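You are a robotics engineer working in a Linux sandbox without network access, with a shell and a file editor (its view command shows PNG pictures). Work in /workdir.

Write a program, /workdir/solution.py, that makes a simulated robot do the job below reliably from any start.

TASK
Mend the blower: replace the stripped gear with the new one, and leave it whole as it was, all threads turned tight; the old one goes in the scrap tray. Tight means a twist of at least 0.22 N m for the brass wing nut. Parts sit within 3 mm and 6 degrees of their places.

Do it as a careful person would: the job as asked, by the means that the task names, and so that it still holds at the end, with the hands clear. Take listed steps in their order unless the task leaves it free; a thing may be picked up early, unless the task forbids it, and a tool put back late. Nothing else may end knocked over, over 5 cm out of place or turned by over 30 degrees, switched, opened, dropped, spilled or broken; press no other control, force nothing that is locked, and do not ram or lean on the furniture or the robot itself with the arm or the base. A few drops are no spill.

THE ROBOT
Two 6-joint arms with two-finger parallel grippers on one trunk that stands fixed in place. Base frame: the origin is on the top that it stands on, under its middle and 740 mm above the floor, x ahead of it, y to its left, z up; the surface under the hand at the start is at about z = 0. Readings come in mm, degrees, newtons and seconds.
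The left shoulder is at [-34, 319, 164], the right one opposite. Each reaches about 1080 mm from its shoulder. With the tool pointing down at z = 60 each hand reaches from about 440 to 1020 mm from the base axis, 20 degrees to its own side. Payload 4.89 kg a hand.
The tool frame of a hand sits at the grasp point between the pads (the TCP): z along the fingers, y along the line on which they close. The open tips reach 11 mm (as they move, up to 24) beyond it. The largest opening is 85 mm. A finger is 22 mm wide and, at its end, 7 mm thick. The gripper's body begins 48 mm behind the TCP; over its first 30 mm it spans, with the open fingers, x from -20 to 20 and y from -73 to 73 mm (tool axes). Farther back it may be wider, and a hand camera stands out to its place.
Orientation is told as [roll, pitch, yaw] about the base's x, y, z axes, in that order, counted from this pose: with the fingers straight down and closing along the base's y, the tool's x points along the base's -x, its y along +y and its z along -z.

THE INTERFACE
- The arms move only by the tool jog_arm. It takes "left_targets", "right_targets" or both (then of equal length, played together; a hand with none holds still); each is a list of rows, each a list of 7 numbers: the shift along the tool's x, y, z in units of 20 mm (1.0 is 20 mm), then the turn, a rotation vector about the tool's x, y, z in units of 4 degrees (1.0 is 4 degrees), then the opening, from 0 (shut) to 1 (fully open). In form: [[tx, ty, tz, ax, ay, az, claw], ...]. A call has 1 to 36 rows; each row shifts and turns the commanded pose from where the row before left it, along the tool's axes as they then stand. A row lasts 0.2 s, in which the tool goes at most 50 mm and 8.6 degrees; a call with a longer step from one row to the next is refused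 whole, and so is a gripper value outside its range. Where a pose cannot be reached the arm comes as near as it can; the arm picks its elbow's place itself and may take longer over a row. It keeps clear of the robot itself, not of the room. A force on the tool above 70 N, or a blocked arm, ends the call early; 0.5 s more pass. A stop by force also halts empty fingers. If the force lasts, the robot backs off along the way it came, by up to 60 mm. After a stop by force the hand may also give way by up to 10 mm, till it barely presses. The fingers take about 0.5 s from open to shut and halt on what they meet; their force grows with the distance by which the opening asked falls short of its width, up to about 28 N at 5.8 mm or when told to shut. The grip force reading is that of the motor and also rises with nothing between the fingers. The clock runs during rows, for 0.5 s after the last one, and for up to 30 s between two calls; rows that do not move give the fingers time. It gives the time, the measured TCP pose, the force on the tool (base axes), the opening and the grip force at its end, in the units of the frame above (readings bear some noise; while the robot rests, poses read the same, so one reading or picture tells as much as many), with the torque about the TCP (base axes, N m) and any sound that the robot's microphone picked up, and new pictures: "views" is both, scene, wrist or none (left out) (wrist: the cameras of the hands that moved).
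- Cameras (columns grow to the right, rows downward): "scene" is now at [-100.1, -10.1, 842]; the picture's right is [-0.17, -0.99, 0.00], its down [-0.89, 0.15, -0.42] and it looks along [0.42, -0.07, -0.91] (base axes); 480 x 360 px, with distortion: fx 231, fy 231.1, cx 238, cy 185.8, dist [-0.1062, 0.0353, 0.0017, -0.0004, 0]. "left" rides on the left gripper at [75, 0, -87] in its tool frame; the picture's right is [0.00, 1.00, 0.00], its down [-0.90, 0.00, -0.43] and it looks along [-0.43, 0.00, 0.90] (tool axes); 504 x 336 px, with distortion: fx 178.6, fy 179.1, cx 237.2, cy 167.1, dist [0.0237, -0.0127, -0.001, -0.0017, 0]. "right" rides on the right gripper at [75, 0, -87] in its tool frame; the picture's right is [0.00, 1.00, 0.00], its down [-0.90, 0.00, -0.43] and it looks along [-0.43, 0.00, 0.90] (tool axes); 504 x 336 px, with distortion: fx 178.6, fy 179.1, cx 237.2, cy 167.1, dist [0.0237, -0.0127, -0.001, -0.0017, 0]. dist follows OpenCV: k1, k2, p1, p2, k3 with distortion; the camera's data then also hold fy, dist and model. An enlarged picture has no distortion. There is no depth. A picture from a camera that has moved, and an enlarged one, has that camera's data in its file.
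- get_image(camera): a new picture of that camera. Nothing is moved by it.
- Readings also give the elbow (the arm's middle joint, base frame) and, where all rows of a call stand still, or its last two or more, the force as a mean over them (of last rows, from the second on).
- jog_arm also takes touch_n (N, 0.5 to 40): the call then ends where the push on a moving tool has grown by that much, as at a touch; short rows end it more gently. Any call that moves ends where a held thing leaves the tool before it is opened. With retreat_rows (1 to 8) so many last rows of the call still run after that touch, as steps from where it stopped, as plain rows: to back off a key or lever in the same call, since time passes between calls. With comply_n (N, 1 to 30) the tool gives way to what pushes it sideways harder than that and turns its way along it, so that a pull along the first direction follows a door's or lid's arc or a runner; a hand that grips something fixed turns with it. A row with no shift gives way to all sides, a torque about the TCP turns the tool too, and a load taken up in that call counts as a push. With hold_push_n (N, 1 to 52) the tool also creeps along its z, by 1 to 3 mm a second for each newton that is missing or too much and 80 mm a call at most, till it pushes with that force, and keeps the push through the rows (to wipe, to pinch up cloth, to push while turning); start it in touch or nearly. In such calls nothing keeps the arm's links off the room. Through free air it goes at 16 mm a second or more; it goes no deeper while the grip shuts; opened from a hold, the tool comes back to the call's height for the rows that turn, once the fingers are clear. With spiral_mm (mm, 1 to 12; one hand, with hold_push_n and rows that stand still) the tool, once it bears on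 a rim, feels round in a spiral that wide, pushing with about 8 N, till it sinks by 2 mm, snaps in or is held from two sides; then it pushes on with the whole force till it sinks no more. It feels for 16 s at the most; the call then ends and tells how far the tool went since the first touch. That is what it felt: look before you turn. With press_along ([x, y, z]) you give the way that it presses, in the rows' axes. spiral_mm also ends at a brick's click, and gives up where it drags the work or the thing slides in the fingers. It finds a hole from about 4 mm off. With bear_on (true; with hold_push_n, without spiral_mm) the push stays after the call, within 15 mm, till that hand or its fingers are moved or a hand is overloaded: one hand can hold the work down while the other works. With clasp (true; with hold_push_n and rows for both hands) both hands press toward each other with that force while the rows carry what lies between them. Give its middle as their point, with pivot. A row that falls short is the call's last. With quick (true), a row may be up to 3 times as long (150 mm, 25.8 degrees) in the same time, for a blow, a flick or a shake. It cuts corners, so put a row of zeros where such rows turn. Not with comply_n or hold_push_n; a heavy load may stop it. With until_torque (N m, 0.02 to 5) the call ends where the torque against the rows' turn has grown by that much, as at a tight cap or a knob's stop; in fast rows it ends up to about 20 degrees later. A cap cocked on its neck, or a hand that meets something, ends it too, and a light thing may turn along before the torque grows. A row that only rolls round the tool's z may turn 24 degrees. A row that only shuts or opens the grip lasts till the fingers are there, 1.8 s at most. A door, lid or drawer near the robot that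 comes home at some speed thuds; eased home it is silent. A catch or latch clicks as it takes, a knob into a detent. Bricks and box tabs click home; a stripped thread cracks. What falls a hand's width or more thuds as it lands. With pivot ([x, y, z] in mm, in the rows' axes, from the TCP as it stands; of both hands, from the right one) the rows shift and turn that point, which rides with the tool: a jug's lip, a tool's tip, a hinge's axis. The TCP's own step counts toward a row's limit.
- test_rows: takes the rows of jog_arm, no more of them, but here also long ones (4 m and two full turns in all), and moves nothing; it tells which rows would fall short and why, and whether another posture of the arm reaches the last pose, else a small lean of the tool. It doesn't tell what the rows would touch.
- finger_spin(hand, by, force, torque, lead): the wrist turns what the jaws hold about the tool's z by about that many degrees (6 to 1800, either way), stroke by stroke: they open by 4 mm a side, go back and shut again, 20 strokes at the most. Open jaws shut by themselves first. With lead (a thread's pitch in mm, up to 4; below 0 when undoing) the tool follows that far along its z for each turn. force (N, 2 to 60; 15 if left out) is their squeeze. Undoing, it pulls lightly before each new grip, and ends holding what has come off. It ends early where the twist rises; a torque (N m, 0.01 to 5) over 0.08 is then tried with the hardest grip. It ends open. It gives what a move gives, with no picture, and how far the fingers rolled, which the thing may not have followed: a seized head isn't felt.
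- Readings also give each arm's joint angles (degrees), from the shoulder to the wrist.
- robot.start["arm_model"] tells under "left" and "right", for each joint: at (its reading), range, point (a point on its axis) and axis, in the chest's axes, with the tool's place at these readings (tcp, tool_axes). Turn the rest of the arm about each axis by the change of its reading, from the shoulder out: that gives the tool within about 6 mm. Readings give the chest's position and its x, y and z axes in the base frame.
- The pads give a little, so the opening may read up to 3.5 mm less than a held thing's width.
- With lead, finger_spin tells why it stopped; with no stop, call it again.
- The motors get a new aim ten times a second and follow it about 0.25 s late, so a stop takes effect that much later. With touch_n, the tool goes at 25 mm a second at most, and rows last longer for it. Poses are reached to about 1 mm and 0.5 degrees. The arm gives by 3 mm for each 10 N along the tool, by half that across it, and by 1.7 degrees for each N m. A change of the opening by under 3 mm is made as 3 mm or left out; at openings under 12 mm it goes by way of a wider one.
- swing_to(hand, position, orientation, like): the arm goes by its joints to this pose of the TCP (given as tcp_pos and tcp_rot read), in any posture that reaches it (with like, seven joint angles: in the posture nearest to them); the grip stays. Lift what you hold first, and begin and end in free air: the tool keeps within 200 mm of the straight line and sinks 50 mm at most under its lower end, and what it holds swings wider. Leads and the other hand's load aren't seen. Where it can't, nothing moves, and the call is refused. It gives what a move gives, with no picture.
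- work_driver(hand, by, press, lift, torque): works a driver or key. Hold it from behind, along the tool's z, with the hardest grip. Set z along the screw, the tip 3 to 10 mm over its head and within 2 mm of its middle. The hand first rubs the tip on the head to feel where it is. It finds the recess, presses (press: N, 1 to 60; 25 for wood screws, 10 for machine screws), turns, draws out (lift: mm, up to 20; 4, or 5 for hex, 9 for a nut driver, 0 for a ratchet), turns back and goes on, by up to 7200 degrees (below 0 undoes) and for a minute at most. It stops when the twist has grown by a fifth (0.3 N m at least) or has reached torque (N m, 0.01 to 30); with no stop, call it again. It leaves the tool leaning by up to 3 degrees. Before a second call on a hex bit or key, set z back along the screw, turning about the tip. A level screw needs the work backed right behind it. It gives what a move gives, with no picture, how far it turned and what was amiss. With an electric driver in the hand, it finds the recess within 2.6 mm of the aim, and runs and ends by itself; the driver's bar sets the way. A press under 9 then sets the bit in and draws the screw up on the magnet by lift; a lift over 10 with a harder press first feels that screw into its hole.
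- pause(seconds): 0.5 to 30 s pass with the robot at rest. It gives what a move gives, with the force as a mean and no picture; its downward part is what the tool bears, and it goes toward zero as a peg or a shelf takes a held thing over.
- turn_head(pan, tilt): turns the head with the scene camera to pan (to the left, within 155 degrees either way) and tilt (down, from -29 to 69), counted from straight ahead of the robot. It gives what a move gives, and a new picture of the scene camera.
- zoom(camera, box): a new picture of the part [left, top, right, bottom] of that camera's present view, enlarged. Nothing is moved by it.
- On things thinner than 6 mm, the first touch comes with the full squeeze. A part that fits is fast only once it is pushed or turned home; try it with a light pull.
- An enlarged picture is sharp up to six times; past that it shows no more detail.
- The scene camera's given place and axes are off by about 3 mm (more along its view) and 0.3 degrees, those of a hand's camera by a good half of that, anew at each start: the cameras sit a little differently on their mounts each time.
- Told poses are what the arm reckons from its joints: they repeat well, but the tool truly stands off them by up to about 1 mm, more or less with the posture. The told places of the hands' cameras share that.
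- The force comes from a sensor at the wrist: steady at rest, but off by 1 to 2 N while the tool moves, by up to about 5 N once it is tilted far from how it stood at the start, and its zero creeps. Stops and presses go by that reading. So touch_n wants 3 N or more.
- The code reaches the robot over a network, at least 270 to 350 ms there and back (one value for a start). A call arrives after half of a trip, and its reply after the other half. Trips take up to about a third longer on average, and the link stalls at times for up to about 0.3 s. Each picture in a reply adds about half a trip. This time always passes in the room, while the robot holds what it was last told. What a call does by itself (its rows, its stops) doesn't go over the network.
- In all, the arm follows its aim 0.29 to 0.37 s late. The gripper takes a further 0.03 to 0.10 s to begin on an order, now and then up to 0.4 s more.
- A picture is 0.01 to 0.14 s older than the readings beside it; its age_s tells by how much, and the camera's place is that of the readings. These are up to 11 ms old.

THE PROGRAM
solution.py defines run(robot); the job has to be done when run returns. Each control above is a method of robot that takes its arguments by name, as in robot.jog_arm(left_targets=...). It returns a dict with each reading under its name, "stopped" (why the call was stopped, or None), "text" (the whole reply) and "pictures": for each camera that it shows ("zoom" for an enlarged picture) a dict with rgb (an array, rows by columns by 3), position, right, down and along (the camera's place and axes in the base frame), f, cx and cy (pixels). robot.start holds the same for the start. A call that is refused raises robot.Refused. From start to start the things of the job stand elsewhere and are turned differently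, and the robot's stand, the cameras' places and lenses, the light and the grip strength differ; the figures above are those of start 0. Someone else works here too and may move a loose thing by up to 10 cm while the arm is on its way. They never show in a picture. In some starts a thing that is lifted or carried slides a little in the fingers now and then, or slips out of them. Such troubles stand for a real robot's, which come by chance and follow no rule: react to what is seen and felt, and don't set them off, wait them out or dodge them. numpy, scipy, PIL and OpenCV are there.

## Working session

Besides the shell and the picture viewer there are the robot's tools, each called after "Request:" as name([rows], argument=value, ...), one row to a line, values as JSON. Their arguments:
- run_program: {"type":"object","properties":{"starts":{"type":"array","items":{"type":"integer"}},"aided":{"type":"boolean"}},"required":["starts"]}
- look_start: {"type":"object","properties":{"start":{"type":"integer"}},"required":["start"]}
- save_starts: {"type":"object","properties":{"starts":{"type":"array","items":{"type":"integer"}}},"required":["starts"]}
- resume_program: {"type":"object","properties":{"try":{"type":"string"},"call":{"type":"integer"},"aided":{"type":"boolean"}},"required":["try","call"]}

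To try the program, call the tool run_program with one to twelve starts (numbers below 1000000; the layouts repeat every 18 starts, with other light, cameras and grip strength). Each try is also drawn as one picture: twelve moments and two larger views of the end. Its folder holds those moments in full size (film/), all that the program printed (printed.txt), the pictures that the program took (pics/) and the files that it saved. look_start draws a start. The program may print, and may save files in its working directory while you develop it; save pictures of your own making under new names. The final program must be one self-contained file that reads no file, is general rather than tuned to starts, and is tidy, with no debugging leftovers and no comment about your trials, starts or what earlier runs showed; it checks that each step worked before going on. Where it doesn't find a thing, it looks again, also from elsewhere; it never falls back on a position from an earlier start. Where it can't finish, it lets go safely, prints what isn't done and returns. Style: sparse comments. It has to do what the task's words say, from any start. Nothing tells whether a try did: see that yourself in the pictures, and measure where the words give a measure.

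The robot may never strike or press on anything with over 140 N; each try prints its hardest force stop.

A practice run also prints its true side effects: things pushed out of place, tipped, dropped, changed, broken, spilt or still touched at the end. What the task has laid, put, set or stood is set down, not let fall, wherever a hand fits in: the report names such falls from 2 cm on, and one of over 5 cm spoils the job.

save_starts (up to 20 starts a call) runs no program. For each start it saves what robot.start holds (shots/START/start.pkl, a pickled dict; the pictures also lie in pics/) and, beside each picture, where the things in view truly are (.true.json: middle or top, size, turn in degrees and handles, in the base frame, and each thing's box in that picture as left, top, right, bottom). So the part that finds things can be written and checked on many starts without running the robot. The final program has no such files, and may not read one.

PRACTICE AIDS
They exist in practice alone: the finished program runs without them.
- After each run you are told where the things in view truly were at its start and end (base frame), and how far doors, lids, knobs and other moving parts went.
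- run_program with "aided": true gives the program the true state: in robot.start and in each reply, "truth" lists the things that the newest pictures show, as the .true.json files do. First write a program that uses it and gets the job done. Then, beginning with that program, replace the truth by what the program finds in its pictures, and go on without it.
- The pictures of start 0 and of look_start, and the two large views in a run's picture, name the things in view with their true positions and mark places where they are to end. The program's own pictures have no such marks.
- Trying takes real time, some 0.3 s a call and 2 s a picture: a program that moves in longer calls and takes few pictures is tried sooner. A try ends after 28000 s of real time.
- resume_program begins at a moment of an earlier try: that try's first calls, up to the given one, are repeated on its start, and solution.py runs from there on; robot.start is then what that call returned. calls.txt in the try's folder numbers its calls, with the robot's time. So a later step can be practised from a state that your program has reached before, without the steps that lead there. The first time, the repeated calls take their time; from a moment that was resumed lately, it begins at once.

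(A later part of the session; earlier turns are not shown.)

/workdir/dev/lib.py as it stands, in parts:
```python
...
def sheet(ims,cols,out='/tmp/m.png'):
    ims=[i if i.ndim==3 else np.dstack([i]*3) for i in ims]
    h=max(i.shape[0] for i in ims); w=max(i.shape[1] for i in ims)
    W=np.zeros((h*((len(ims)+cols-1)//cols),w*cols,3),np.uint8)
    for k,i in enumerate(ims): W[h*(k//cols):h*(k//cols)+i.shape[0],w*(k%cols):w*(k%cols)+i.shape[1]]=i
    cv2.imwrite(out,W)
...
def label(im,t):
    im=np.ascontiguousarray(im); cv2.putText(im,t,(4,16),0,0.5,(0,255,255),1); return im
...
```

```bash
cd /workdir; cat src/h_bench.py
```

```text
# ---------------------------------------------------------------- knowing where things are

LIKELY, SURE = 0.19, 0.32


class Gone(Stuck):
    """A thing isn't where it was last seen."""

    def __init__(self, thing):
        super().__init__(f'the {thing.name} is not where it was')
        self.thing = thing


class Bench:
    """The robot at its table, and what it has seen there."""

    def __init__(self, robot):
        self.link = Link(robot)
        self.arms = [Arm(name, self.link) for name in ('left', 'right')]
        self.arm, self.missed = None, []
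        self.old, self.new = make_gear('stripped gear', 'brown', 0.35), make_gear('new gear', 'gold', 0.5)
        self.cover, self.nut, self.crank = make_cover(), make_nut(), make_crank()
        self.tray, self.leaflet = make_tray(), make_leaflet()
        self.blower = Blower({self.old: self.old.seat, self.cover: self.cover.seat, self.nut: frame(z=NUT_DOWN),
                              self.crank: self.crank.seat @ frame(pitch=3)})
        self.parts = [self.new, self.old, self.cover, self.nut, self.crank]
        self.things = [self.blower, self.tray, self.leaflet, *self.parts]
        self.space = Space(self.arms, self.things)

    @property
    def held(self):
        return self.arm and self.arm.held

    def place(self, thing, pose):
        thing.pose = pose
        self.blower.update()

    def use(self, arm):
        """Only one arm works at a time; the other is parked."""
        if self.arm and self.arm is not arm:
            self.space.park(self.arm)
        self.arm = arm

    def standing(self, but):
        """The things that stand by themselves."""
        return [thing for thing in self.things
                if thing.pose is not None and thing not in (but, self.held) and thing not in self.blower.parts]

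    def screen(self, thing):
        """What may hide the thing."""
        shape = Shape()
        if self.held is not thing and thing not in self.blower.parts:
            shape = self.surroundings(thing)
            if self.held:
                shape.add(self.held.shape, self.arm.at @ self.arm.hold, drawn=False)
        return shape

    def look(self, thing, pose, margin):
        return self.arm.look(apply(pose, thing.shape.corners), margin, self.screen(thing))

    def overview(self, pan=0):
        self.use(None)
        return Picture(self.link('turn_head', pan=pan, tilt=66)['pictures']['scene'], np.zeros(6))

    def survey(self):
        for arm in self.arms:
            arm.fold()
            self.space.note_parked(arm)
        self.seek(self.blower)
        for arm in self.arms:
            self.space.park(arm)
        whole = self.overview()
        self.space.table = Table(whole, np.vstack([*self.space.parked.values(), MAST]))
        self.find_leaflet(whole)
        for thing in (self.tray, self.new):
            self.seek(thing)

    def find_leaflet(self, whole):
        """The leaflet is in the arms' way; it stands where the picture is busiest with print."""
        spots = CELLS[::3, ::3][self.space.table.within[::3, ::3] > 130]
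        face = np.array([[z / 2, y, z] for z in np.linspace(25, 240, 6) for y in np.linspace(-185, 185, 9)])
        best, shifts = LIKELY, np.c_[spots, np.zeros(len(spots))][:, None]
        for pan in (0, -25, 25):
            view = self.overview(pan) if pan else whole
            busy = cv2.blur(np.float32(cv2.cornerMinEigenVal(view.layers[..., 0], 5, 3) > 0.018 ** 2), (9, 9))
            faces = (np.float32(view.pixels(apply(frame(yaw=yaw), face) + shifts)) for yaw in range(-90, 91, 10))
            share = np.max([cv2.remap(busy, pixels, None, cv2.INTER_LINEAR).mean(1) for pixels in faces], 0)
            busiest = spots[share >= 0.87 * share.max()]
            pose, score = search([view], self.leaflet.shape, busiest, 12, range(-90, 91, 5), tries=8)
            print('leaflet', np.round(pose[:2, 3]), round(yaw_of(pose)), round(score, 2))  #dbg
            if score > best:
                best, self.leaflet.pose = score, pose
            if best > SURE:
                return

    def tiles(self):
        """Places that cover the table between them."""
        on = self.space.table.within > -20 if self.space.table else MIDDLE
        return sorted(CELLS[::45, ::45][on[::45, ::45]], key=lambda cell: norm(cell - [300, 0]))

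    def hover(self, centre, height, roll=0.0, exact=False):
        """Bring a hand's camera over the place, calibrated if exact; tells whether that could be done."""
        arms = sorted(self.arms, key=lambda arm: (not arm.calibrated, arm is not self.arm))
        for arm in [self.arm] if self.held else arms:
            arm.opening = 0 if arm.held else 85
            pose = self.space.vantage(arm, centre, height, roll)
            if pose is not None:
                self.use(arm)
                if exact and not arm.calibrated and not self.held:
                    self.calibrate(self.blower)
                if self.space.go(arm, pose):
                    return True
        return False

    def from_above(self, centre):
        """A hand camera's whole view from over the place, or None."""
        if not self.hover(centre, 290):
            return None
        return Picture(self.link('get_image', camera=self.arm.name)['pictures'][self.arm.name], self.arm.camera.mount)

    def lookouts(self, thing):
        """Whole views in which to look for the thing, each with places to comb."""
        if thing.pose is not None:
            last = apply(thing.pose, thing.middle)[:2]
            yield self.from_above(last), [last]
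        if not self.held:
            whole = self.overview()
            yield whole, []
            if self.space.table and thing is not self.blower:
                behind = self.blower.pose[:2, 3] + 110 * unit(self.blower.pose[:2, 3] - whole.eye[:2, 3])
                yield self.from_above(behind), [behind]
            yield self.overview(), self.tiles()
            for pan in (30, -30):
                yield self.overview(pan), []
        for tile in self.tiles() if self.space.table else ():
            yield self.from_above(tile), [tile]

    def find(self, thing):
        """Look for the thing standing on the table, from one place after another; tells whether it was found."""
        shape = self.blower.rough if thing is self.blower else thing.shape
        step = 8 if thing is self.blower else 4 if thing.radius > 50 else 3
        yaws = np.arange(0, thing.period, 5 if thing.period < 90 else 8)
        for view, places in self.lookouts(thing):
            if view is None:
                continue
            leads = [(place, 128, SURE) for place in places]
            if thing.colour:
                mask = tints(view, thing.middle[2])[thing.colour] & self.vacant(thing, CELLS)
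                leads[:0] = [(CELLS[patch].mean(0), 15 + 0.6 * thing.radius, LIKELY)
                             for patch in patches(mask, thing.radius ** 2 / 6)[:3]]
            for centre, reach, enough in leads:
                spots = grid(centre, reach + norm(thing.middle[:2]), step)
                spots = spots[self.vacant(thing, spots)]
                if not len(spots):
                    continue
                area = np.vstack([ring(reach + thing.radius, z, *centre, n=8) for z in (0, thing.middle[2])])
                if self.arm:
                    picture = self.arm.look(area, 0, self.screen(thing))
                else:
                    picture = self.link.zoom('scene', view, area, 0, self.screen(thing))
                pose, score = search([picture], shape, spots, step, yaws, thing.rest)
                print('find', thing.name, self.arm and self.arm.name, np.round(centre), round(reach), '->', np.round(pose[:2, 3]), round(yaw_of(pose)), round(score, 2))  #dbg
                if score > enough:
                    thing.astray = False
                    self.place(thing, pose)
                    return True
        return False

    def vacant(self, thing, spots):
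        """Which of the spots are on the table and not taken by something else."""
        flat = spots.reshape(-1, 2)
        free = np.ones(len(flat), bool)
        if self.space.table:
            free &= self.space.table.within[cell_of(flat)] > 0
        for other in self.standing(thing):
            if (thing, other) != (self.tray, self.old):
                free &= other.distances(np.c_[flat, np.full(len(flat), 10.0), np.zeros(len(flat))]) > 3
        return free.reshape(spots.shape[:-1])

    def surroundings(self, part, but=()):
        shape = Shape()
        for thing in self.standing(part):
            if thing not in but:
                shape.add(self.blower.rough if thing is self.blower else thing.shape, thing.pose, drawn=False)
        return shape

    def sight_lines(self, view, part):
        """Lines (a point on the table and the camera's place) along which the view shows the part's colour."""
        known = self.surroundings(part, but=[self.tray] if part is self.cover else [self.tray, self.blower])
        for other in self.blower.parts if part is not self.cover else ():
            if other.colour != 'green':
                known.add(other.shape, other.pose, drawn=False)
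        eye = view.eye[:3, 3]
        mask = tints(view, 0)[part.colour] & (self.space.table.within > 0)
        mask[mask] = ~known.hides(np.c_[CELLS[mask], np.zeros(mask.sum())], eye, grown=6)
        return [(np.r_[CELLS[patch].mean(0), 0], eye) for patch in patches(mask, part.spread ** 2 / 2.5)[:5]]

    @staticmethod
    def lying(part, pictures, line, reach):
        """The best pose near the line, with its evidence, for each way in which the part can lie on the table."""
        step = max(3, part.spread / 7)
        for lie in part.lies:
            site = apply(lie, part.sites[0])
            spots = grid(line[np.abs(line[:, 2] - site[2]).argmin()], reach, step)
            yaws = np.arange(0, part.period if abs(lie[2, 2]) > 0.9 else 360, 5)
            yield search(pictures, part.shape, spots, step, yaws, frame(*-site[:2]) @ lie)

    def outline_near(self, part, spot):
        """Upright lines through the places round the spot where the hand's camera shows the part's outline."""
        picture = self.arm.look(ring(100 + part.radius, 0, *spot[:2]), 0, self.screen(part))
        found = [pose for pose, score in self.lying(part, [picture], spot[None], 100) if score > LIKELY]
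        return [(foot, foot + 1000 * UP) for foot in (apply(pose, part.sites[0]) * [1, 1, 0] for pose in found)]

    def judge(self, part, pictures, line):
        """The pose along the line that the pictures bear out best and that something supports, with its evidence."""
        step, found = max(3, part.spread / 7), list(self.lying(part, pictures, line, part.spread + 10))
        shifts = np.array([[*spot, point[2]] for point in line for spot in grid(point, part.spread, step)])
        turns = [T @ frame(*-part.sites[0]) for T in part.tumbles]
        found += [(pose, 0.85 * score) for pose, score in search_freely(pictures, part.shape, turns, shifts, step)]
        around, dots = self.surroundings(part), part.shape.dots(3)
        misfits = [max(0, abs(around.depth(apply(pose, dots))) - 2.5) / 4.5 for pose, _ in found]
        print('    ranks', ' '.join(f'{s:.2f}/{tilt_of(p):.0f}/{m:.1f}' for (p, s), m in zip(found[:12], misfits)))  #dbg
        found = [(pose, score * np.exp(-misfit ** 2)) for (pose, score), misfit in zip(found, misfits)]
        return max(found, key=lambda one: one[1])

    def inspect(self, part, foot, eye):
        """Look from two sides for the part, lying anyhow along that line. Gives its pose and the evidence."""
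        line = foot + np.outer(np.arange(5, 150, max(4.5, part.spread / 5)), (eye - foot) / eye[2])
        line = line[(line[:, 2] < 60) | (self.blower.distances(np.c_[line, np.zeros(len(line))]) < 60)]
        reach = part.spread + np.linalg.norm(part.shape.corners - part.sites[0], axis=1).max()
        area = np.vstack([ring(reach, z, x, y, n=8) for x, y, z in line[[0, -1]]])
        pictures = []
        for roll in (-80, 80):
            if self.hover(line.mean(0), line[-1, 2] + 50 + 0.6 * reach, roll, exact=True):
                pictures.append(self.arm.look(area, 0, self.screen(part)))
        if not pictures:
            return part.pose, 0.0
        pose, score = self.judge(part, pictures, line)
        return pose, score * (0.2 + 0.4 * len(pictures))

    def find_fallen(self, part):
        """Look for a part that may lie in any attitude, on the table or on other things; near where it fell first."""
        if part.fell is None:
            part.fell = apply(part.pose, part.sites[0]) * [1, 1, 0]
        fell, best, found, tried = part.fell, 0.0, None, []
        for count, (view, _) in enumerate(self.lookouts(part)):
            lines = [*(self.sight_lines(view, part) if view else ()), (fell, fell + 1000 * UP)]
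            if view and not count:
                lines += self.outline_near(part, fell)
            for foot, eye in sorted(lines, key=lambda line: norm(line[0] - fell) + 110 * (line[0] is fell)):
                away = norm(foot - fell)
                if away < 200 + 100 * count and all(norm(foot - other) > part.spread for other in tried):
                    tried.append(foot)
                    pose, score = self.inspect(part, foot, eye)
                    print('inspect', part.name, np.round(foot), round(away), '->', np.round(apply(pose, part.middle)), 'tilt', round(tilt_of(pose)), round(score, 2))  #dbg
                    best, found = max((best, found), (score / (1 + (away / 600) ** 2), pose), key=lambda one: one[0])
                    if best > 0.55 * part.clarity:
                        break
            if best > max(0.55 - 0.08 * count, 0.3) * part.clarity:
                self.file(part, found)
                return True
        return False

    def seek(self, thing):
        thing.lost = True
        self.blower.parts.pop(thing, None)
        self.blower.update()
        searches = [self.find]
        if thing in self.parts and thing.pose is not None:
            searches.insert(0 if thing.astray else 1, self.find_fallen)
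        if not any(look_for(thing) for look_for in searches):
            raise Stuck(f'the {thing.name} is nowhere to be seen')
        thing.lost = False

    def file(self, part, pose):
        """Note whether the part sits on the blower, stands free on the table or lies astray."""
        local, flat = inv(self.blower.pose) @ pose, pose @ inv(part.rest)
        off = step_between(part.seat, local)
        seated = (norm(off[:2]) < 2.5 and (-10 if part is self.nut else -3) < off[2] < 3 and tilt_of(local) < 6
                  and (part.period < 360 or abs(off[5]) < 10))
        free = min(other.distances(carried(pose, part.balls)).min() for other in self.standing(part)) > 0
        stands = free and abs(flat[2, 3]) < 4 and tilt_of(flat) < 7
        part.astray = not (seated or stands)
        print('file', part.name, 'seated', seated, 'stands', stands, 'free', free, np.round(off))  #dbg
        if seated:
            height = (local if part is self.nut else part.seat)[2, 3]
            self.blower.parts[part] = frame(*part.seat[:2, 3], height, yaw_of(local))
        self.place(part, frame(*flat[:2, 3], 0, yaw_of(flat)) @ part.rest if stands else pose)

    def sight(self, thing, reach=0):
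        """Measure the thing with the working hand's camera; it may be off by reach. Gives the picture."""
        picture = self.look(thing, thing.pose, reach + 8)
        pose = thing.pose
        if reach:
            step = 1.5 + thing.radius / 80
            yaws = yaw_of(pose) + np.array([0, -5, 5, -10, 10][:3 if thing.radius > 70 else 5])
            pose, _ = search([picture], thing.shape, grid(pose[:2, 3], reach, step), step, yaws, thing.rest)
        pose = fit([(picture, thing.shape)], pose, [3, 3, 0.3, 0.15, 0.15, 4], about=inv(thing.rest))
        score = evidence(picture, thing.shape, pose)
        print('  sight', thing.name, step_between(thing.pose, pose), round(score, 2))  #dbg
        if score < LIKELY:
            raise Gone(thing)
        self.place(thing, pose)
        return picture

    def calibrate(self, thing):
        """Find how the hand's camera sits on its mount, from views of the thing at several rolls."""
        arm, pictures, seen = self.arm, [], []
        top = max(thing.shape.corners[:, 2].max(), 60)
        arm.opening = 85
        for roll, above in ((-100, 45), (0, 95), (100, 45)):
            pose = self.space.vantage(arm, apply(thing.pose, thing.shape.corners.mean(0)), top + above, roll)
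            if pose is not None and self.space.go(arm, pose):
                pictures.append(self.sight(thing, 25))
                seen.append(thing.pose[:2, 3])
        if len(pictures) > 1:
            slopes = np.vstack([np.c_[np.eye(2), -picture.told[:2, :3]] for picture in pictures])
            prior = np.c_[np.zeros((3, 2)), 0.1 * np.eye(3)]
            found = np.linalg.lstsq(np.vstack([slopes, prior]), np.r_[np.ravel(seen), np.zeros(3)], rcond=None)[0]
            mount = arm.camera.mount
            mount[:3] += found[2:]
            pose = frame(*(found[:2] - seen[-1])) @ thing.pose
            for start in (3.0, 1.0):
                pose = fit([(picture, thing.shape) for picture in pictures], pose, [3, 3, 0.1, 0.1, 0.1, 3], start,
                           inv(thing.rest), mount_doubt=[3, 3, 3, 0.25, 0.25, 0.25])
            print('mount', arm.name, arm.camera.mount, [round(evidence(p, thing.shape, pose), 2) for p in pictures], pose[:3, 3], round(yaw_of(pose), 2), round(tilt_of(pose), 2))  #dbg
            if min(evidence(picture, thing.shape, pose) for picture in pictures) < LIKELY or norm(mount[:3]) > 10:
                mount[:] = 0
                raise Gone(thing)
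            self.place(thing, pose)
            arm.calibrated = True

    def sight_on_blower(self, part, turned=0):
        """Measure a part that sits on the blower and may be turned by that much. Gives its pose there."""
        pose = part.pose
        picture = self.look(part, pose, 12)
        if turned:
            yaws = yaw_of(pose) + np.arange(-turned, turned + 1, 120 / part.radius)
            rests = [inv(frame(*pose[:2, 3], 0, yaw_of(pose))) @ pose]
            if part is self.nut:
                rests = [frame(z=self.blower.pose[2, 3] + z) for z in np.linspace(NUT_DOWN, part.seat[2, 3], 5)]
            found = [search([picture], part.shape, grid(pose[:2, 3], 1, 1), 1.5, yaws, rest, tries=2) for rest in rests]
            pose = max(found, key=lambda one: one[1])[0]
        pose = fit([(picture, part.shape)], pose, [0.5, 0.5, 3, 1.5, 1.5, 4])
        score = evidence(picture, part.shape, pose)
        print('  on blower', part.name, step_between(self.blower.pose @ part.seat, pose), round(score, 2))  #dbg
        if score < LIKELY:
            raise Gone(part)
        self.blower.parts[part] = inv(self.blower.pose) @ pose
        self.blower.update()
        return self.blower.parts[part]

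    def sight_held(self):
        """Measure how the part sits in the fingers, where it may have slid or swung."""
        arm, part = self.arm, self.held
        picture = self.look(part, arm.at @ arm.hold, 12)
        tool = picture.told @ inv(arm.bracket)
        best, hold = -1.0, arm.hold
        for x, z, swing in itertools.product((0, -5, 5), (0, 5, -5), (0, -8, 8)):
            pose = nudged(tool, [x, 0, z, 0, swing, 0]) @ arm.hold
            for start in (3.0, 1.5):
                pose = fit([(picture, part.shape)], pose, [2, 0.4, 2, 0.5, 3, 1.5], start, inv(arm.hold))
            score = evidence(picture, part.shape, pose)
            if score > best:
                best, hold = score, inv(tool) @ pose
            if best > 0.85 * part.clarity:
                break
        print('  held', part.name, step_between(np.eye(4), hold @ inv(arm.hold)), round(best, 2), x, z, swing, arm.gap)  #dbg
        if best < LIKELY or not part.fills(arm.gap):
            raise Stuck(f'the {part.name} has slid in the fingers')
        arm.hold = hold
```

```bash
cd /workdir; tail -90 runs/027_start254/calls.txt | cut -c1-220; ls runs/027_start254/pics | tail -30
```

```text
304 760.7 s jog_arm
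305 762.5 s jog_arm
306 764.4 s jog_arm
307 766.2 s jog_arm
308 768.1 s jog_arm
309 769.9 s jog_arm
310 771.8 s jog_arm
311 773.6 s jog_arm
312 775.5 s jog_arm
313 777.3 s jog_arm
314 779.2 s jog_arm
315 781.0 s jog_arm
316 782.9 s jog_arm
317 785.3 s jog_arm
318 785.7 s zoom
319 786.7 s zoom
320 789.0 s test_rows
321 792.0 s jog_arm
322 792.4 s zoom
323 797.0 s jog_arm
324 797.4 s zoom
325 799.1 s jog_arm
326 801.6 s jog_arm
327 803.1 s jog_arm
328 805.5 s jog_arm
329 805.9 s zoom
330 807.6 s test_rows
331 810.7 s jog_arm
332 811.0 s zoom
333 812.9 s zoom
334 815.3 s jog_arm
335 819.2 s jog_arm
336 821.8 s jog_arm
337 823.4 s jog_arm
338 824.9 s jog_arm
339 842.6 s jog_arm
340 844.1 s jog_arm
341 849.2 s jog_arm
342 850.7 s jog_arm
343 868.4 s jog_arm
344 869.9 s jog_arm
345 875.0 s jog_arm
346 876.5 s jog_arm
347 880.7 s jog_arm
348 881.1 s test_rows
349 884.2 s jog_arm
350 892.2 s jog_arm
351 893.6 s jog_arm
352 896.1 s jog_arm
353 896.5 s test_rows
354 899.1 s jog_arm
355 899.5 s get_image
356 900.1 s zoom
357 903.6 s test_rows
358 906.8 s jog_arm
359 907.2 s zoom
360 907.8 s test_rows
361 913.0 s jog_arm
362 913.4 s zoom
363 928.5 s test_rows
364 931.9 s jog_arm
365 932.3 s zoom
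366 934.4 s jog_arm
367 935.8 s jog_arm
368 939.9 s jog_arm
369 940.2 s zoom
370 941.9 s jog_arm
371 944.4 s jog_arm
372 946.2 s jog_arm
373 948.6 s jog_arm
374 949.0 s zoom
375 950.6 s test_rows
376 953.7 s jog_arm
377 954.1 s zoom
378 955.8 s zoom
379 957.9 s jog_arm
380 961.8 s jog_arm
381 963.8 s jog_arm
382 965.4 s jog_arm
383 967.0 s jog_arm
384 972.0 s jog_arm
385 973.6 s jog_arm
386 978.7 s jog_arm
387 980.3 s jog_arm
388 981.7 s jog_arm
389 984.2 s jog_arm
390 984.6 s zoom
391 985.6 s zoom
392 986.2 s test_rows
393 990.6 s jog_arm
372_zoom.json
372_zoom.png
377_zoom.json
377_zoom.png
380_zoom.json
380_zoom.png
381_zoom.json
381_zoom.png
405_right.json
405_right.png
406_zoom.json
406_zoom.png
409_zoom.json
409_zoom.png
412_zoom.json
412_zoom.png
416_zoom.json
416_zoom.png
420_zoom.json
420_zoom.png
425_zoom.json
425_zoom.png
428_zoom.json
428_zoom.png
429_zoom.json
429_zoom.png
442_zoom.json
442_zoom.png
443_zoom.json
443_zoom.png
```

```bash
cd /workdir; cat > /tmp/m254.py <<'E'
import sys; sys.path.insert(0,'/workdir/dev')
from lib import *
fs=['377','380','381','406','409','412','416','420','425','428','429','442','443']
ims=[]
for f in fs:
    im=cv2.imread(f'/workdir/runs/027_start254/pics/{f}_zoom.png')
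    im=(255*(im/ max(np.percentile(im,99.5),1)).clip(0,1)**0.65).astype(np.uint8)
    s=400/max(im.shape[:2]); im=cv2.resize(im,None,fx=s,fy=s,interpolation=cv2.INTER_AREA)
    ims.append(label(im,f))
sheet(ims,4)
E
python /tmp/m254.py; ls runs/027_start254/pics | head -5
```

```text
000_left.json
000_left.png
000_right.json
000_right.png
000_scene.json
```

View /tmp/m.png

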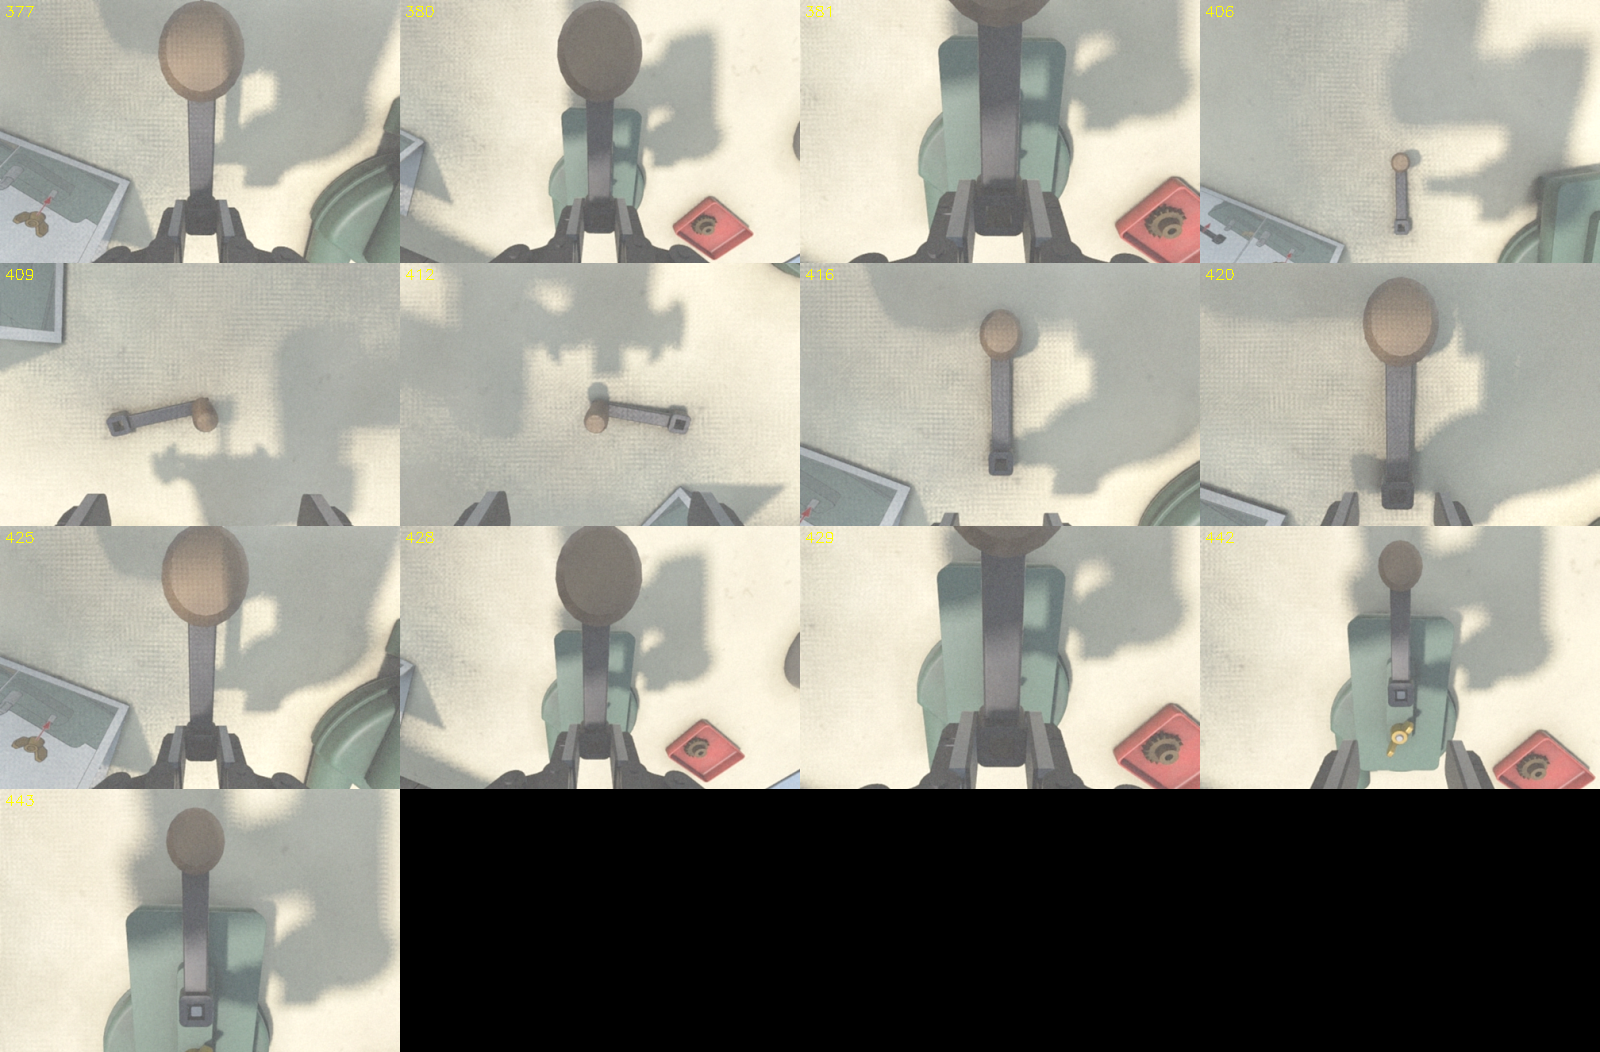

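```bash
cd /workdir; sed -n 1,211p src/e_vision.py; cat runs/027_start254/pics/443_zoom.json | head -60
```

```text
# ---------------------------------------------------------------- finding shapes in pictures

class Picture:
    """A picture with its camera. mount is the camera's correction, shared by all its pictures."""

    def __init__(self, data, mount=np.zeros(6), screen=None):
        self.rgb, self.mount, self.screen = data['rgb'], mount, screen
        self.told = frame(*data['position'])
        self.told[:3, :3] = Rotation.from_matrix(np.c_[data['right'], data['down'], data['along']]).as_matrix()
        self.focal = float(data['f']), float(data.get('fy', data['f']))
        self.centre = float(data['cx']), float(data['cy'])
        self.lens = [float(k) for k in data.get('dist', [])]
        self.size = np.array(self.rgb.shape[1::-1])
        log = np.log(self.rgb.astype(np.float32) + 15)
        layers = [log.mean(2), 1.5 * (log[..., 0] - log[..., 1]), 1.2 * (log[..., 2] - log[..., 1])]
        self.layers = cv2.GaussianBlur(np.dstack(layers), (0, 0), 0.9)

    @property
    def eye(self):
        return nudged(self.told, self.mount)

    def project(self, x, y, z):
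        """Column and row of points in the camera's frame."""
        z = np.maximum(z, 1)
        x, y = x / z, y / z
        if any(self.lens):
            k1, k2, p1, p2 = self.lens[:4]
            x, y = np.clip(x, -2, 2), np.clip(y, -2, 2)
            r2 = x * x + y * y
            radial = 1 + k1 * r2 + k2 * r2 * r2
            x, y = (x * radial + 2 * p1 * x * y + p2 * (r2 + 2 * x * x),
                    y * radial + 2 * p2 * x * y + p1 * (r2 + 2 * y * y))
        return x * self.focal[0] + self.centre[0], y * self.focal[1] + self.centre[1]

    def pixels(self, points, eye=None):
        return np.stack(self.project(*np.moveaxis(apply(inv(self.eye if eye is None else eye), points), -1, 0)), -1)

    def shows(self, pixels, border=4):
        return np.all((pixels > border) & (pixels < self.size - 1 - border), axis=-1)

    def scale(self, point):
        """Pixels to a millimetre there."""
        return self.focal[0] / max(apply(inv(self.eye), point)[2], 1.0)

    def trace(self, shape, pose, count, screened=True):
        """Points (in the shape's frame) on the edges in sight, with their pixels and the edges' normals."""
        eye = self.eye[:3, 3]
        points, along = shape.seen_from(apply(inv(pose), eye), count)
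        pixels = self.pixels(apply(pose, points))
        tangent = unit(self.pixels(apply(pose, points + 0.1 * along)) - pixels)
        keep = np.ones(len(points), bool)
        if screened:
            keep = self.shows(pixels)
            if self.screen is not None:
                keep &= ~self.screen.hides(apply(pose, points), eye, grown=1.2)
        return points[keep], pixels[keep], tangent[keep] @ [[0, -1], [1, 0]]

    def crossings(self, pixels, normals, reach):
        """Where edges lie along the normals, and how plain they are (0 to 1)."""
        steps = np.arange(-reach - 2, reach + 3)
        line = pixels[:, None] + normals[:, None] * steps[None, :, None]
        profile = 0
        for aside in (-2, 0, 2):
            at = (line + aside * (normals @ [[0, 1], [-1, 0]])[:, None]).astype(np.float32)
            profile = profile + cv2.remap(self.layers, at, None, cv2.INTER_LINEAR, borderMode=cv2.BORDER_REPLICATE)
        slope = np.linalg.norm(profile[:, 2:] - profile[:, :-2], axis=2) / 6
        a, b, c = slope[:, :-2], slope[:, 1:-1], slope[:, 2:]
        peak = (b > a) & (b >= c)
        return steps[2:-2] + peak * 0.5 * (a - c) / np.minimum(a - 2 * b + c, -1e-9), peak * plainness(b)

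    def edge_maps(self, spread):
        """For each of eight directions, how much nearer an edge is than in the surroundings."""
        dx, dy = (cv2.Sobel(self.layers, cv2.CV_32F, *order, ksize=3) / 8 for order in ((1, 0), (0, 1)))
        xx, yy, xy = (dx * dx).sum(2), (dy * dy).sum(2), (dx * dy).sum(2)
        angle, slope = 0.5 * np.arctan2(2 * xy, xx - yy), np.sqrt(xx + yy)
        u, v = np.meshgrid(*(np.arange(n, dtype=np.float32) for n in self.size))
        edge = plainness(slope)
        for side in (-1, 1):
            edge *= slope >= cv2.remap(slope, u + side * np.cos(angle), v + side * np.sin(angle), cv2.INTER_LINEAR)
        maps = []
        for k in range(8):
            one = (edge * np.cos(angle - k * np.pi / 8) ** 12).astype(np.float32)
            near = np.minimum(cv2.GaussianBlur(one, (0, 0), spread) * 2.5 * spread, 1)
            maps.append(near - 0.7 * cv2.GaussianBlur(near, (0, 0), 3 * spread + 4))
        maps = np.array(maps)
        maps[:, [0, -1]] = 0
        return maps


def plainness(slope):
    return slope ** 2 / (slope ** 2 + 0.015 ** 2) * np.minimum(1, (slope / 0.06) ** 0.3)


def evidence(picture, shape, pose):
    """The share of the shape's edges that the picture shows at this pose, beyond what chance gives."""
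    _, pixels, normals = picture.trace(shape, pose, 400)
    if len(pixels) < 40:
        return 0.0
    slack = max(1.0, 0.3 * picture.scale(apply(pose, shape.corners.mean(0))))
    offsets, weights = picture.crossings(pixels, normals, int(9 * slack))
    hits = [(weights * np.exp(-0.5 * (offsets / slack - k) ** 2)).max(1).mean() for k in (0, -7, -4, 4, 7)]
    return float(hits[0] - np.mean(hits[1:]))


def fit(views, pose, doubt, start=2.0, about=np.eye(4), mount_doubt=None):
    """Lay the shapes' edges onto those in the pictures; views are pairs of a picture and a shape.

    doubt: how far (3 mm, 3 degrees) the pose may be off, along the axes of about (in the shape's frame).
    start: how far (mm) the edges may be off at first. With mount_doubt the camera's mount is found too.
    """
    spread = np.r_[doubt, mount_doubt if mount_doubt is not None else []]
    mount, first = views[0][0].mount, views[0][0].mount.copy()
    prior, x = np.diag(1 / spread ** 2), np.zeros(len(spread))

    def placed(values):
        return nudged(pose @ about, values[:6]) @ inv(about)

    def project(picture, points, values):
        eye = nudged(picture.told, first + values[6:]) if mount_doubt is not None else None
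        return picture.pixels(apply(placed(values), points), eye)

    scale = np.mean([p.scale(apply(pose, s.corners.mean(0))) for p, s in views])
    last = max(1.1, 0.22 * scale)
    for slack in np.r_[np.geomspace(np.clip(start * scale, 2 * last, 14), last, 7), last]:
        slopes, offsets, weights = [], [], []
        for picture, shape in views:
            points, pixels, normals = picture.trace(shape, placed(x), 450)
            if len(points) < 10:
                continue
            moved = [project(picture, points, x + 0.01 * e) - pixels for e in np.eye(len(x))]
            slopes.append(np.sum(np.array(moved) * normals, 2).T / 0.01)
            offset, weight = picture.crossings(pixels, normals, int(3 * slack) + 1)
            offsets.append(offset)
            weights.append(weight)
        if not slopes:
            break
        J, offsets, weights = np.vstack(slopes), np.vstack(offsets), np.vstack(weights)
        step = np.zeros(len(x))
        for _ in range(6):
            share = weights * np.exp(-0.5 * ((offsets - (J @ step)[:, None]) / slack) ** 2)
            total = share.sum(1)
            aim = (share * offsets).sum(1) / np.maximum(total, 1e-9)
            JW = J.T * (total / (total + 0.15) * np.minimum(share.max(1) + 0.2, 1)) / (4 * slack ** 2)
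            step = np.linalg.solve(JW @ J + prior, JW @ aim - prior @ x)
        x = x + step
        if mount_doubt is not None:
            mount[:] = first + x[6:]
    return placed(x)


ON_TABLE = np.array([8, 8, 0.3, 0.1, 0.1, 10])


def grid(centre, reach, step):
    axis = np.arange(-int(reach / step), int(reach / step) + 1) * step
    spots = np.stack(np.meshgrid(axis, axis), -1).reshape(-1, 2)
    return spots[np.linalg.norm(spots, axis=1) <= reach + 1e-6] + np.asarray(centre)[:2]


def matches(picture, maps, shape, attitude, shifts):
    """How well the shape's edges lie on those of the maps, for each shift of it."""
    centre = shifts.mean(0)
    points, _, normals = picture.trace(shape, frame(*centre) @ attitude, 120, screened=False)
    if not len(points):
        return np.zeros(len(shifts))
    seen = inv(picture.eye)
    local = np.float32(apply(seen @ attitude, points).T)[:, None] + np.float32(seen[:3, :3] @ shifts.T)[..., None]
    u, v = picture.project(*local)
    turn = np.round(np.arctan2(normals[:, 1], normals[:, 0]) / np.pi * 8) % 8
    height = maps.shape[1]
    row = np.clip(v, 0, height - 1) + np.float32(turn * height)
    return cv2.remap(maps.reshape(8 * height, -1), u, row, cv2.INTER_NEAREST).mean(1)


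def search(pictures, shape, spots, step, yaws, rest=np.eye(4), tries=4):
    """The pose on the table that the pictures bear out best, and its evidence."""
    middle = np.r_[spots.mean(0), apply(rest, shape.corners)[:, 2].mean()]
    shifts = np.c_[spots, np.zeros(len(spots))]
    patch = np.unique(np.round((spots - middle[:2]) / 90), axis=0, return_inverse=True)[1].ravel()
    scores = np.zeros((len(yaws), len(spots)))
    for picture in pictures:
        maps = picture.edge_maps(max(1.2, 0.6 * step * picture.scale(middle)))
        for (i, yaw), k in itertools.product(enumerate(yaws), range(patch.max() + 1)):
            scores[i, patch == k] += matches(picture, maps, shape, frame(yaw=yaw) @ rest, shifts[patch == k])
    found = []
    for _ in range(tries):
        i, k = np.unravel_index(scores.argmax(), scores.shape)
        pose = fit([(picture, shape) for picture in pictures], frame(*spots[k], 0, yaws[i]) @ rest, ON_TABLE, 0.7 * step,
                   about=inv(rest))
        found.append((pose, np.mean([evidence(picture, shape, pose) for picture in pictures])))
        alike = np.abs(wrap(np.asarray(yaws) - yaws[i])) < 15
        scores[np.ix_(alike, np.linalg.norm(spots - spots[k], axis=1) < 2.5 * step)] = -2
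    return max(found, key=lambda one: one[1])


def search_freely(pictures, shape, turns, shifts, step):
    """Likely poses, with their evidence, of a shape that may be turned in any of those ways."""
    maps = [picture.edge_maps(max(1.2, 0.6 * step * picture.scale(shifts.mean(0)))) for picture in pictures]
    leads = []
    for attitude in turns:
        above = shifts[shifts[:, 2] + apply(attitude, shape.corners)[:, 2].min() > -2 * step]
        if len(above):
            scores = sum(matches(picture, one, shape, attitude, above) for picture, one in zip(pictures, maps))
            leads.append((scores.max(), frame(*above[scores.argmax()]) @ attitude))
    views, about = [(picture, shape) for picture in pictures], frame(*shape.corners.mean(0))
    for _, pose in sorted(leads, key=lambda lead: -lead[0])[:24]:
        for start in (step, step / 2):
            pose = fit(views, pose, [5, 5, 5, 10, 10, 10], start, about)
        yield pose, np.mean([evidence(picture, shape, pose) for picture in pictures])
{"position": [252.2, 66.9, 321.4], "right": [-0.6179, 0.786, 0.0196], "down": [0.7008, 0.5392, 0.467], "along": [0.3565, 0.3024, -0.884], "f": 417.1, "cx": 248.2, "cy": 306.3, "age_s": 0.112}
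```

```bash
cd /workdir; cat src/f_arm.py; cat dev/harness.py; cat src/a_geometry.py
```

```text
# ---------------------------------------------------------------- talking to the robot

class Stuck(Exception):
    """A step can't be done as planned."""


class Link:
    """Makes the robot's calls and keeps the newest readings."""

    def __init__(self, robot):
        self.robot, self.readings = robot, robot.start

    def __call__(self, control, **arguments):
        try:
            reply = getattr(self.robot, control)(**arguments)
        except self.robot.Refused as refusal:
            raise Stuck(f'{control} was refused: {refusal}')
        if 'left_tcp_pos' in reply:
            self.readings = reply
        return reply

    def zoom(self, camera, whole, points, margin, screen=None):
        """An enlarged picture of the points, given the camera's whole view."""
        pixels = whole.pixels(points)
        pad = margin * whole.scale(np.mean(points, axis=0))
        low, high = np.clip(pixels.min(0) - pad, 0, whole.size), np.clip(pixels.max(0) + pad, 0, whole.size)
        size = whole.size * np.clip(np.max((high - low) / whole.size), 1 / 6, 0.8)
        corner = np.clip((low + high - size) / 2, 0, whole.size - size)
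        reply = self('zoom', camera=camera, box=[int(v) for v in (*corner, *(corner + size))])
        return Picture(reply['pictures']['zoom'], whole.mount, screen)


class Arm(Linkage):
    PARK = np.array([45.0, 100, 763, 0, 0, 0])

    def __init__(self, name, link):
        start = link.readings
        super().__init__(np.add(start['arm_model'][name]['point'][0], start['chest position']))
        self.name, self.link = name, link
        self.opening = 85.0
        self.held, self.hold, self.idle_twist, self.mid_roll = None, None, 0.0, 0.0
        self.camera = Picture(start['pictures'][name], np.zeros(6))
        self.bracket = inv(self.at) @ self.camera.told
        self.calibrated = False

    def reading(self, what):
        return np.array(self.link.readings[f'{self.name}_{what}'], float)

    @property
    def at(self):
        return frame(*self.reading('tcp_pos'), *self.reading('tcp_rot')[::-1]) @ FLIP

    @property
    def gap(self):
        return float(self.reading('finger_gap'))

    @property
    def swing(self):
        return float(self.reading('joint angles')[0])

    @property
    def load(self):
        return carried(self.hold, self.held.balls) if self.held else NO_LOAD

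    @property
    def state(self):
        """What the hand is like on its way: the gap, the load and the part held."""
        return self.gap if self.held else max(self.gap, self.opening), self.load, self.held

    def fold(self):
        """Draw the hand up over the shoulder, which stays as it is."""
        T = self.pose([self.swing, *self.PARK[1:]]) @ FLIP
        self.link('swing_to', hand=self.name, position=T[:3, 3].tolist(), orientation=[0, 0, yaw_of(T)],
                  like=[self.swing, -20, 0, 42, 22, 90, 0])

    def row(self, step=np.zeros(6)):
        return [*(float(v) for v in np.asarray(step) / [20, 20, 20, 4, 4, 4]), self.opening / 85]

    def steps(self, way, pace, turn=8.0):
        """Poses along a way (of polar places), at most pace mm and turn degrees apart."""
        poses = [self.pose(way[0])]
        for a, b in zip(way, way[1:]):
            probe = [self.pose(a + (b - a) * t) for t in np.linspace(0, 1, 9)]
            moves = np.array([step_between(p, q) for p, q in zip(probe, probe[1:])])
            longest = np.linalg.norm(moves.reshape(-1, 2, 3), axis=2).max(0) * 8
            count = int(np.ceil(max(longest[0] / pace, longest[1] / turn) - 1e-3))
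            poses += [self.pose(a + (b - a) * (k + 1) / count) for k in range(count)]
        return poses

    def rows(self, way, pace, turn=8.0):
        poses = self.steps(way, pace, turn)
        return [self.row(step_between(a, b)) for a, b in zip(poses, poses[1:])] or [self.row()]

    def jog(self, rows, **options):
        """Run the rows; tells why they stopped early, if they did."""
        stopped = None
        while rows and not stopped:
            stopped = self.link('jog_arm', **{f'{self.name}_targets': rows[:36]}, **options)['stopped']
            rows = rows[36:]
        if self.held and self.opening == 0 and self.gap < 3:
            raise Stuck(f'the {self.held.name} has slipped out')
        return stopped

    def can(self, way):
        for pace in (60, 120, 240):
            rows = self.rows(way, pace, pace / 4)
            if len(rows) <= 36:
                return 'fall short' not in self.link('test_rows', **{f'{self.name}_targets': rows})['text']
        return False

    def follow(self, way, pace, turn=8.0):
        for _ in range(2):
            stopped = self.jog(self.rows(way, pace, turn) + [self.row()])
            off = norm(step_between(self.at, self.pose(way[-1]))[:3])
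            if stopped or off > 25:
                break
            if off < 5:
                return
            way = [self.polar(self.at), way[-1]]
        raise Stuck(f'the {self.name} hand did not arrive: {stopped or "it fell short"}')

    def move(self, goal, pace=15.0):
        self.follow([self.polar(self.at), self.polar(goal)], pace, 6.0)

    def settle(self, goal):
        for _ in range(2):
            off = step_between(self.at, goal)
            if max(norm(off[:3]), norm(off[3:])) > 0.75:
                self.move(goal, pace=5)

    def creep(self, by, touch, gently=12.0, way=UP):
        """Go that far along the way, the last stretch gently; tells whether the hand met something."""
        ahead = way @ self.at[:3, :3] * np.sign(by)
        rows, slow = [], min(abs(by), gently)
        for length, pace in ((abs(by) - slow, 5), (slow, 2)):
            count = int(np.ceil(length / pace))
            rows += [self.row(np.r_[ahead * length / count, 0, 0, 0]) for _ in range(count)]
        return bool(self.jog(rows + [self.row()], touch_n=touch))

    def grip(self, opening):
        self.opening = opening
        self.jog([self.row()])

    def rest(self):
        """The force on the tool, standing still."""
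        self.jog([self.row()] * 2)
        return self.reading('ft_force')

    def look(self, points, margin, screen):
        self.camera.told = self.at @ self.bracket
        screen.add(gripper_shape(self.gap), self.at, drawn=False)
        return self.link.zoom(self.name, self.camera, points, margin, screen)


# ================= dev harness
import pickle as _pk, time as _time, os as _os, traceback as _tb
_real_run = run
class _Rec:
    def __init__(s, robot):
        s.robot, s.Refused, s.log, s.past, s.n = robot, robot.Refused, [], [], 0
        s.start = robot.start
        if REPLAY:
            old = _inflate(_pk.load(open(REPLAY[0], 'rb'))); s.start = old[0][2]; s.past = old[1:REPLAY[1] + 1]
        s.log.append(('start', {}, s.start))
    def __getattr__(s, name):
        def call(**k):
            s.n += 1
            if s.past:
                n0, k0, r = s.past.pop(0)
                assert n0 == name, ('replay diverged', s.n, n0, name)
                s.log.append((n0, k0, r))
            else:
                try: r = getattr(s.robot, name)(**k)
                except s.Refused as e: r = e
                s.log.append((name, k, r if isinstance(r, dict) else str(r)))
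            if not isinstance(r, dict): raise s.Refused(str(r))
            return r
        return call
import builtins as _b
_rec = None
def print(*a, **k):
    t = next((e[2]['time'] for e in _rec.log[::-1] if isinstance(e[2], dict) and 'time' in e[2]), 0) if _rec else 0
    head = f'[{_rec.n if _rec else 0} {t:.0f}s]'
    with open('dbg.txt', 'a') as f: _b.print(head, *a, file=f)
    if str(a[0])[:4] in ('Trou', 'Givi', 'The ', 'real'): _b.print(head, *a, **k)
def run(robot):
    global _rec
    np.set_printoptions(precision=2, suppress=True, linewidth=200)
    _rec = _Rec(robot); t0 = _time.time()
    try: _real_run(_rec)
    except Exception: print('Trouble BUG', _tb.format_exc())
    finally:
        for _, _, r in _rec.log:
            if isinstance(r, dict):
                for p in (r.get('pictures') or {}).values():
                    if isinstance(p.get('rgb'), np.ndarray): p['png'] = cv2.imencode('.png', p.pop('rgb'))[1].tobytes()
        _pk.dump(_rec.log, open('log.pkl', 'wb'))
        print('real', round(_time.time() - t0), 'cpu', round(_time.process_time()))
def _inflate(log):
    for _, _, r in log:
        if isinstance(r, dict):
            for p in (r.get('pictures') or {}).values():
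                if 'png' in p: p['rgb'] = cv2.imdecode(np.frombuffer(p.pop('png'), np.uint8), 1)
    return log
"""Replace the stripped gear of the forge blower and put the blower together again."""
import functools
import itertools

import cv2
import numpy as np
from scipy.optimize import minimize
from scipy.spatial.distance import cdist
from scipy.spatial.transform import Rotation

# ---------------------------------------------------------------- frames (mm, degrees)

UP = np.array([0.0, 0.0, 1.0])
FLIP = np.diag([-1.0, 1.0, -1.0, 1.0])


def frame(x=0.0, y=0.0, z=0.0, yaw=0.0, pitch=0.0, roll=0.0):
    angles = np.radians([yaw, pitch, roll])
    (cy, cp, cr), (sy, sp, sr) = np.cos(angles), np.sin(angles)
    return np.array([[cy * cp, cy * sp * sr - sy * cr, cy * sp * cr + sy * sr, x],
                     [sy * cp, sy * sp * sr + cy * cr, sy * sp * cr - cy * sr, y],
                     [-sp, cp * sr, cp * cr, z],
                     [0, 0, 0, 1]])


def inv(T):
    out = np.eye(4)
    out[:3, :3] = T[:3, :3].T
    out[:3, 3] = -T[:3, :3].T @ T[:3, 3]
    return out


def apply(T, points):
    return np.asarray(points, float) @ T[:3, :3].T + T[:3, 3]


def nudged(T, step):
    """T shifted (mm) and turned (rotation vector, degrees) in its own axes."""
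    D = np.eye(4)
    D[:3, :3] = Rotation.from_rotvec(step[3:], degrees=True).as_matrix()
    D[:3, 3] = step[:3]
    return T @ D


def step_between(A, B):
    D = inv(A) @ B
    return np.r_[D[:3, 3], Rotation.from_matrix(D[:3, :3]).as_rotvec(degrees=True)]


def raised(T, dz):
    return frame(z=dz) @ T


def yaw_of(T):
    return float(np.degrees(np.arctan2(T[1, 0], T[0, 0])))


def tilt_of(T):
    return float(np.degrees(np.arccos(np.clip(T[2, 2], -1, 1))))


def wrap(angle, period=360.0):
    return (angle + period / 2) % period - period / 2


def norm(v):
    return float(np.linalg.norm(v))


def unit(v):
    return v / np.maximum(np.linalg.norm(v, axis=-1, keepdims=True), 1e-9)


def attitudes(step, period, most_tilt):
    """Rotations about step degrees apart, for a shape that repeats round its z with that period."""
    return [frame(yaw=toward, pitch=tilt) @ frame(yaw=yaw - toward)
            for tilt in np.linspace(0, most_tilt, round(most_tilt / step) + 1)
            for toward in np.linspace(0, 360, max(1, round(360 * np.sin(np.radians(tilt)) / step)), endpoint=False)
            for yaw in np.linspace(0, period, max(2, round(period / step)), endpoint=False)]
```

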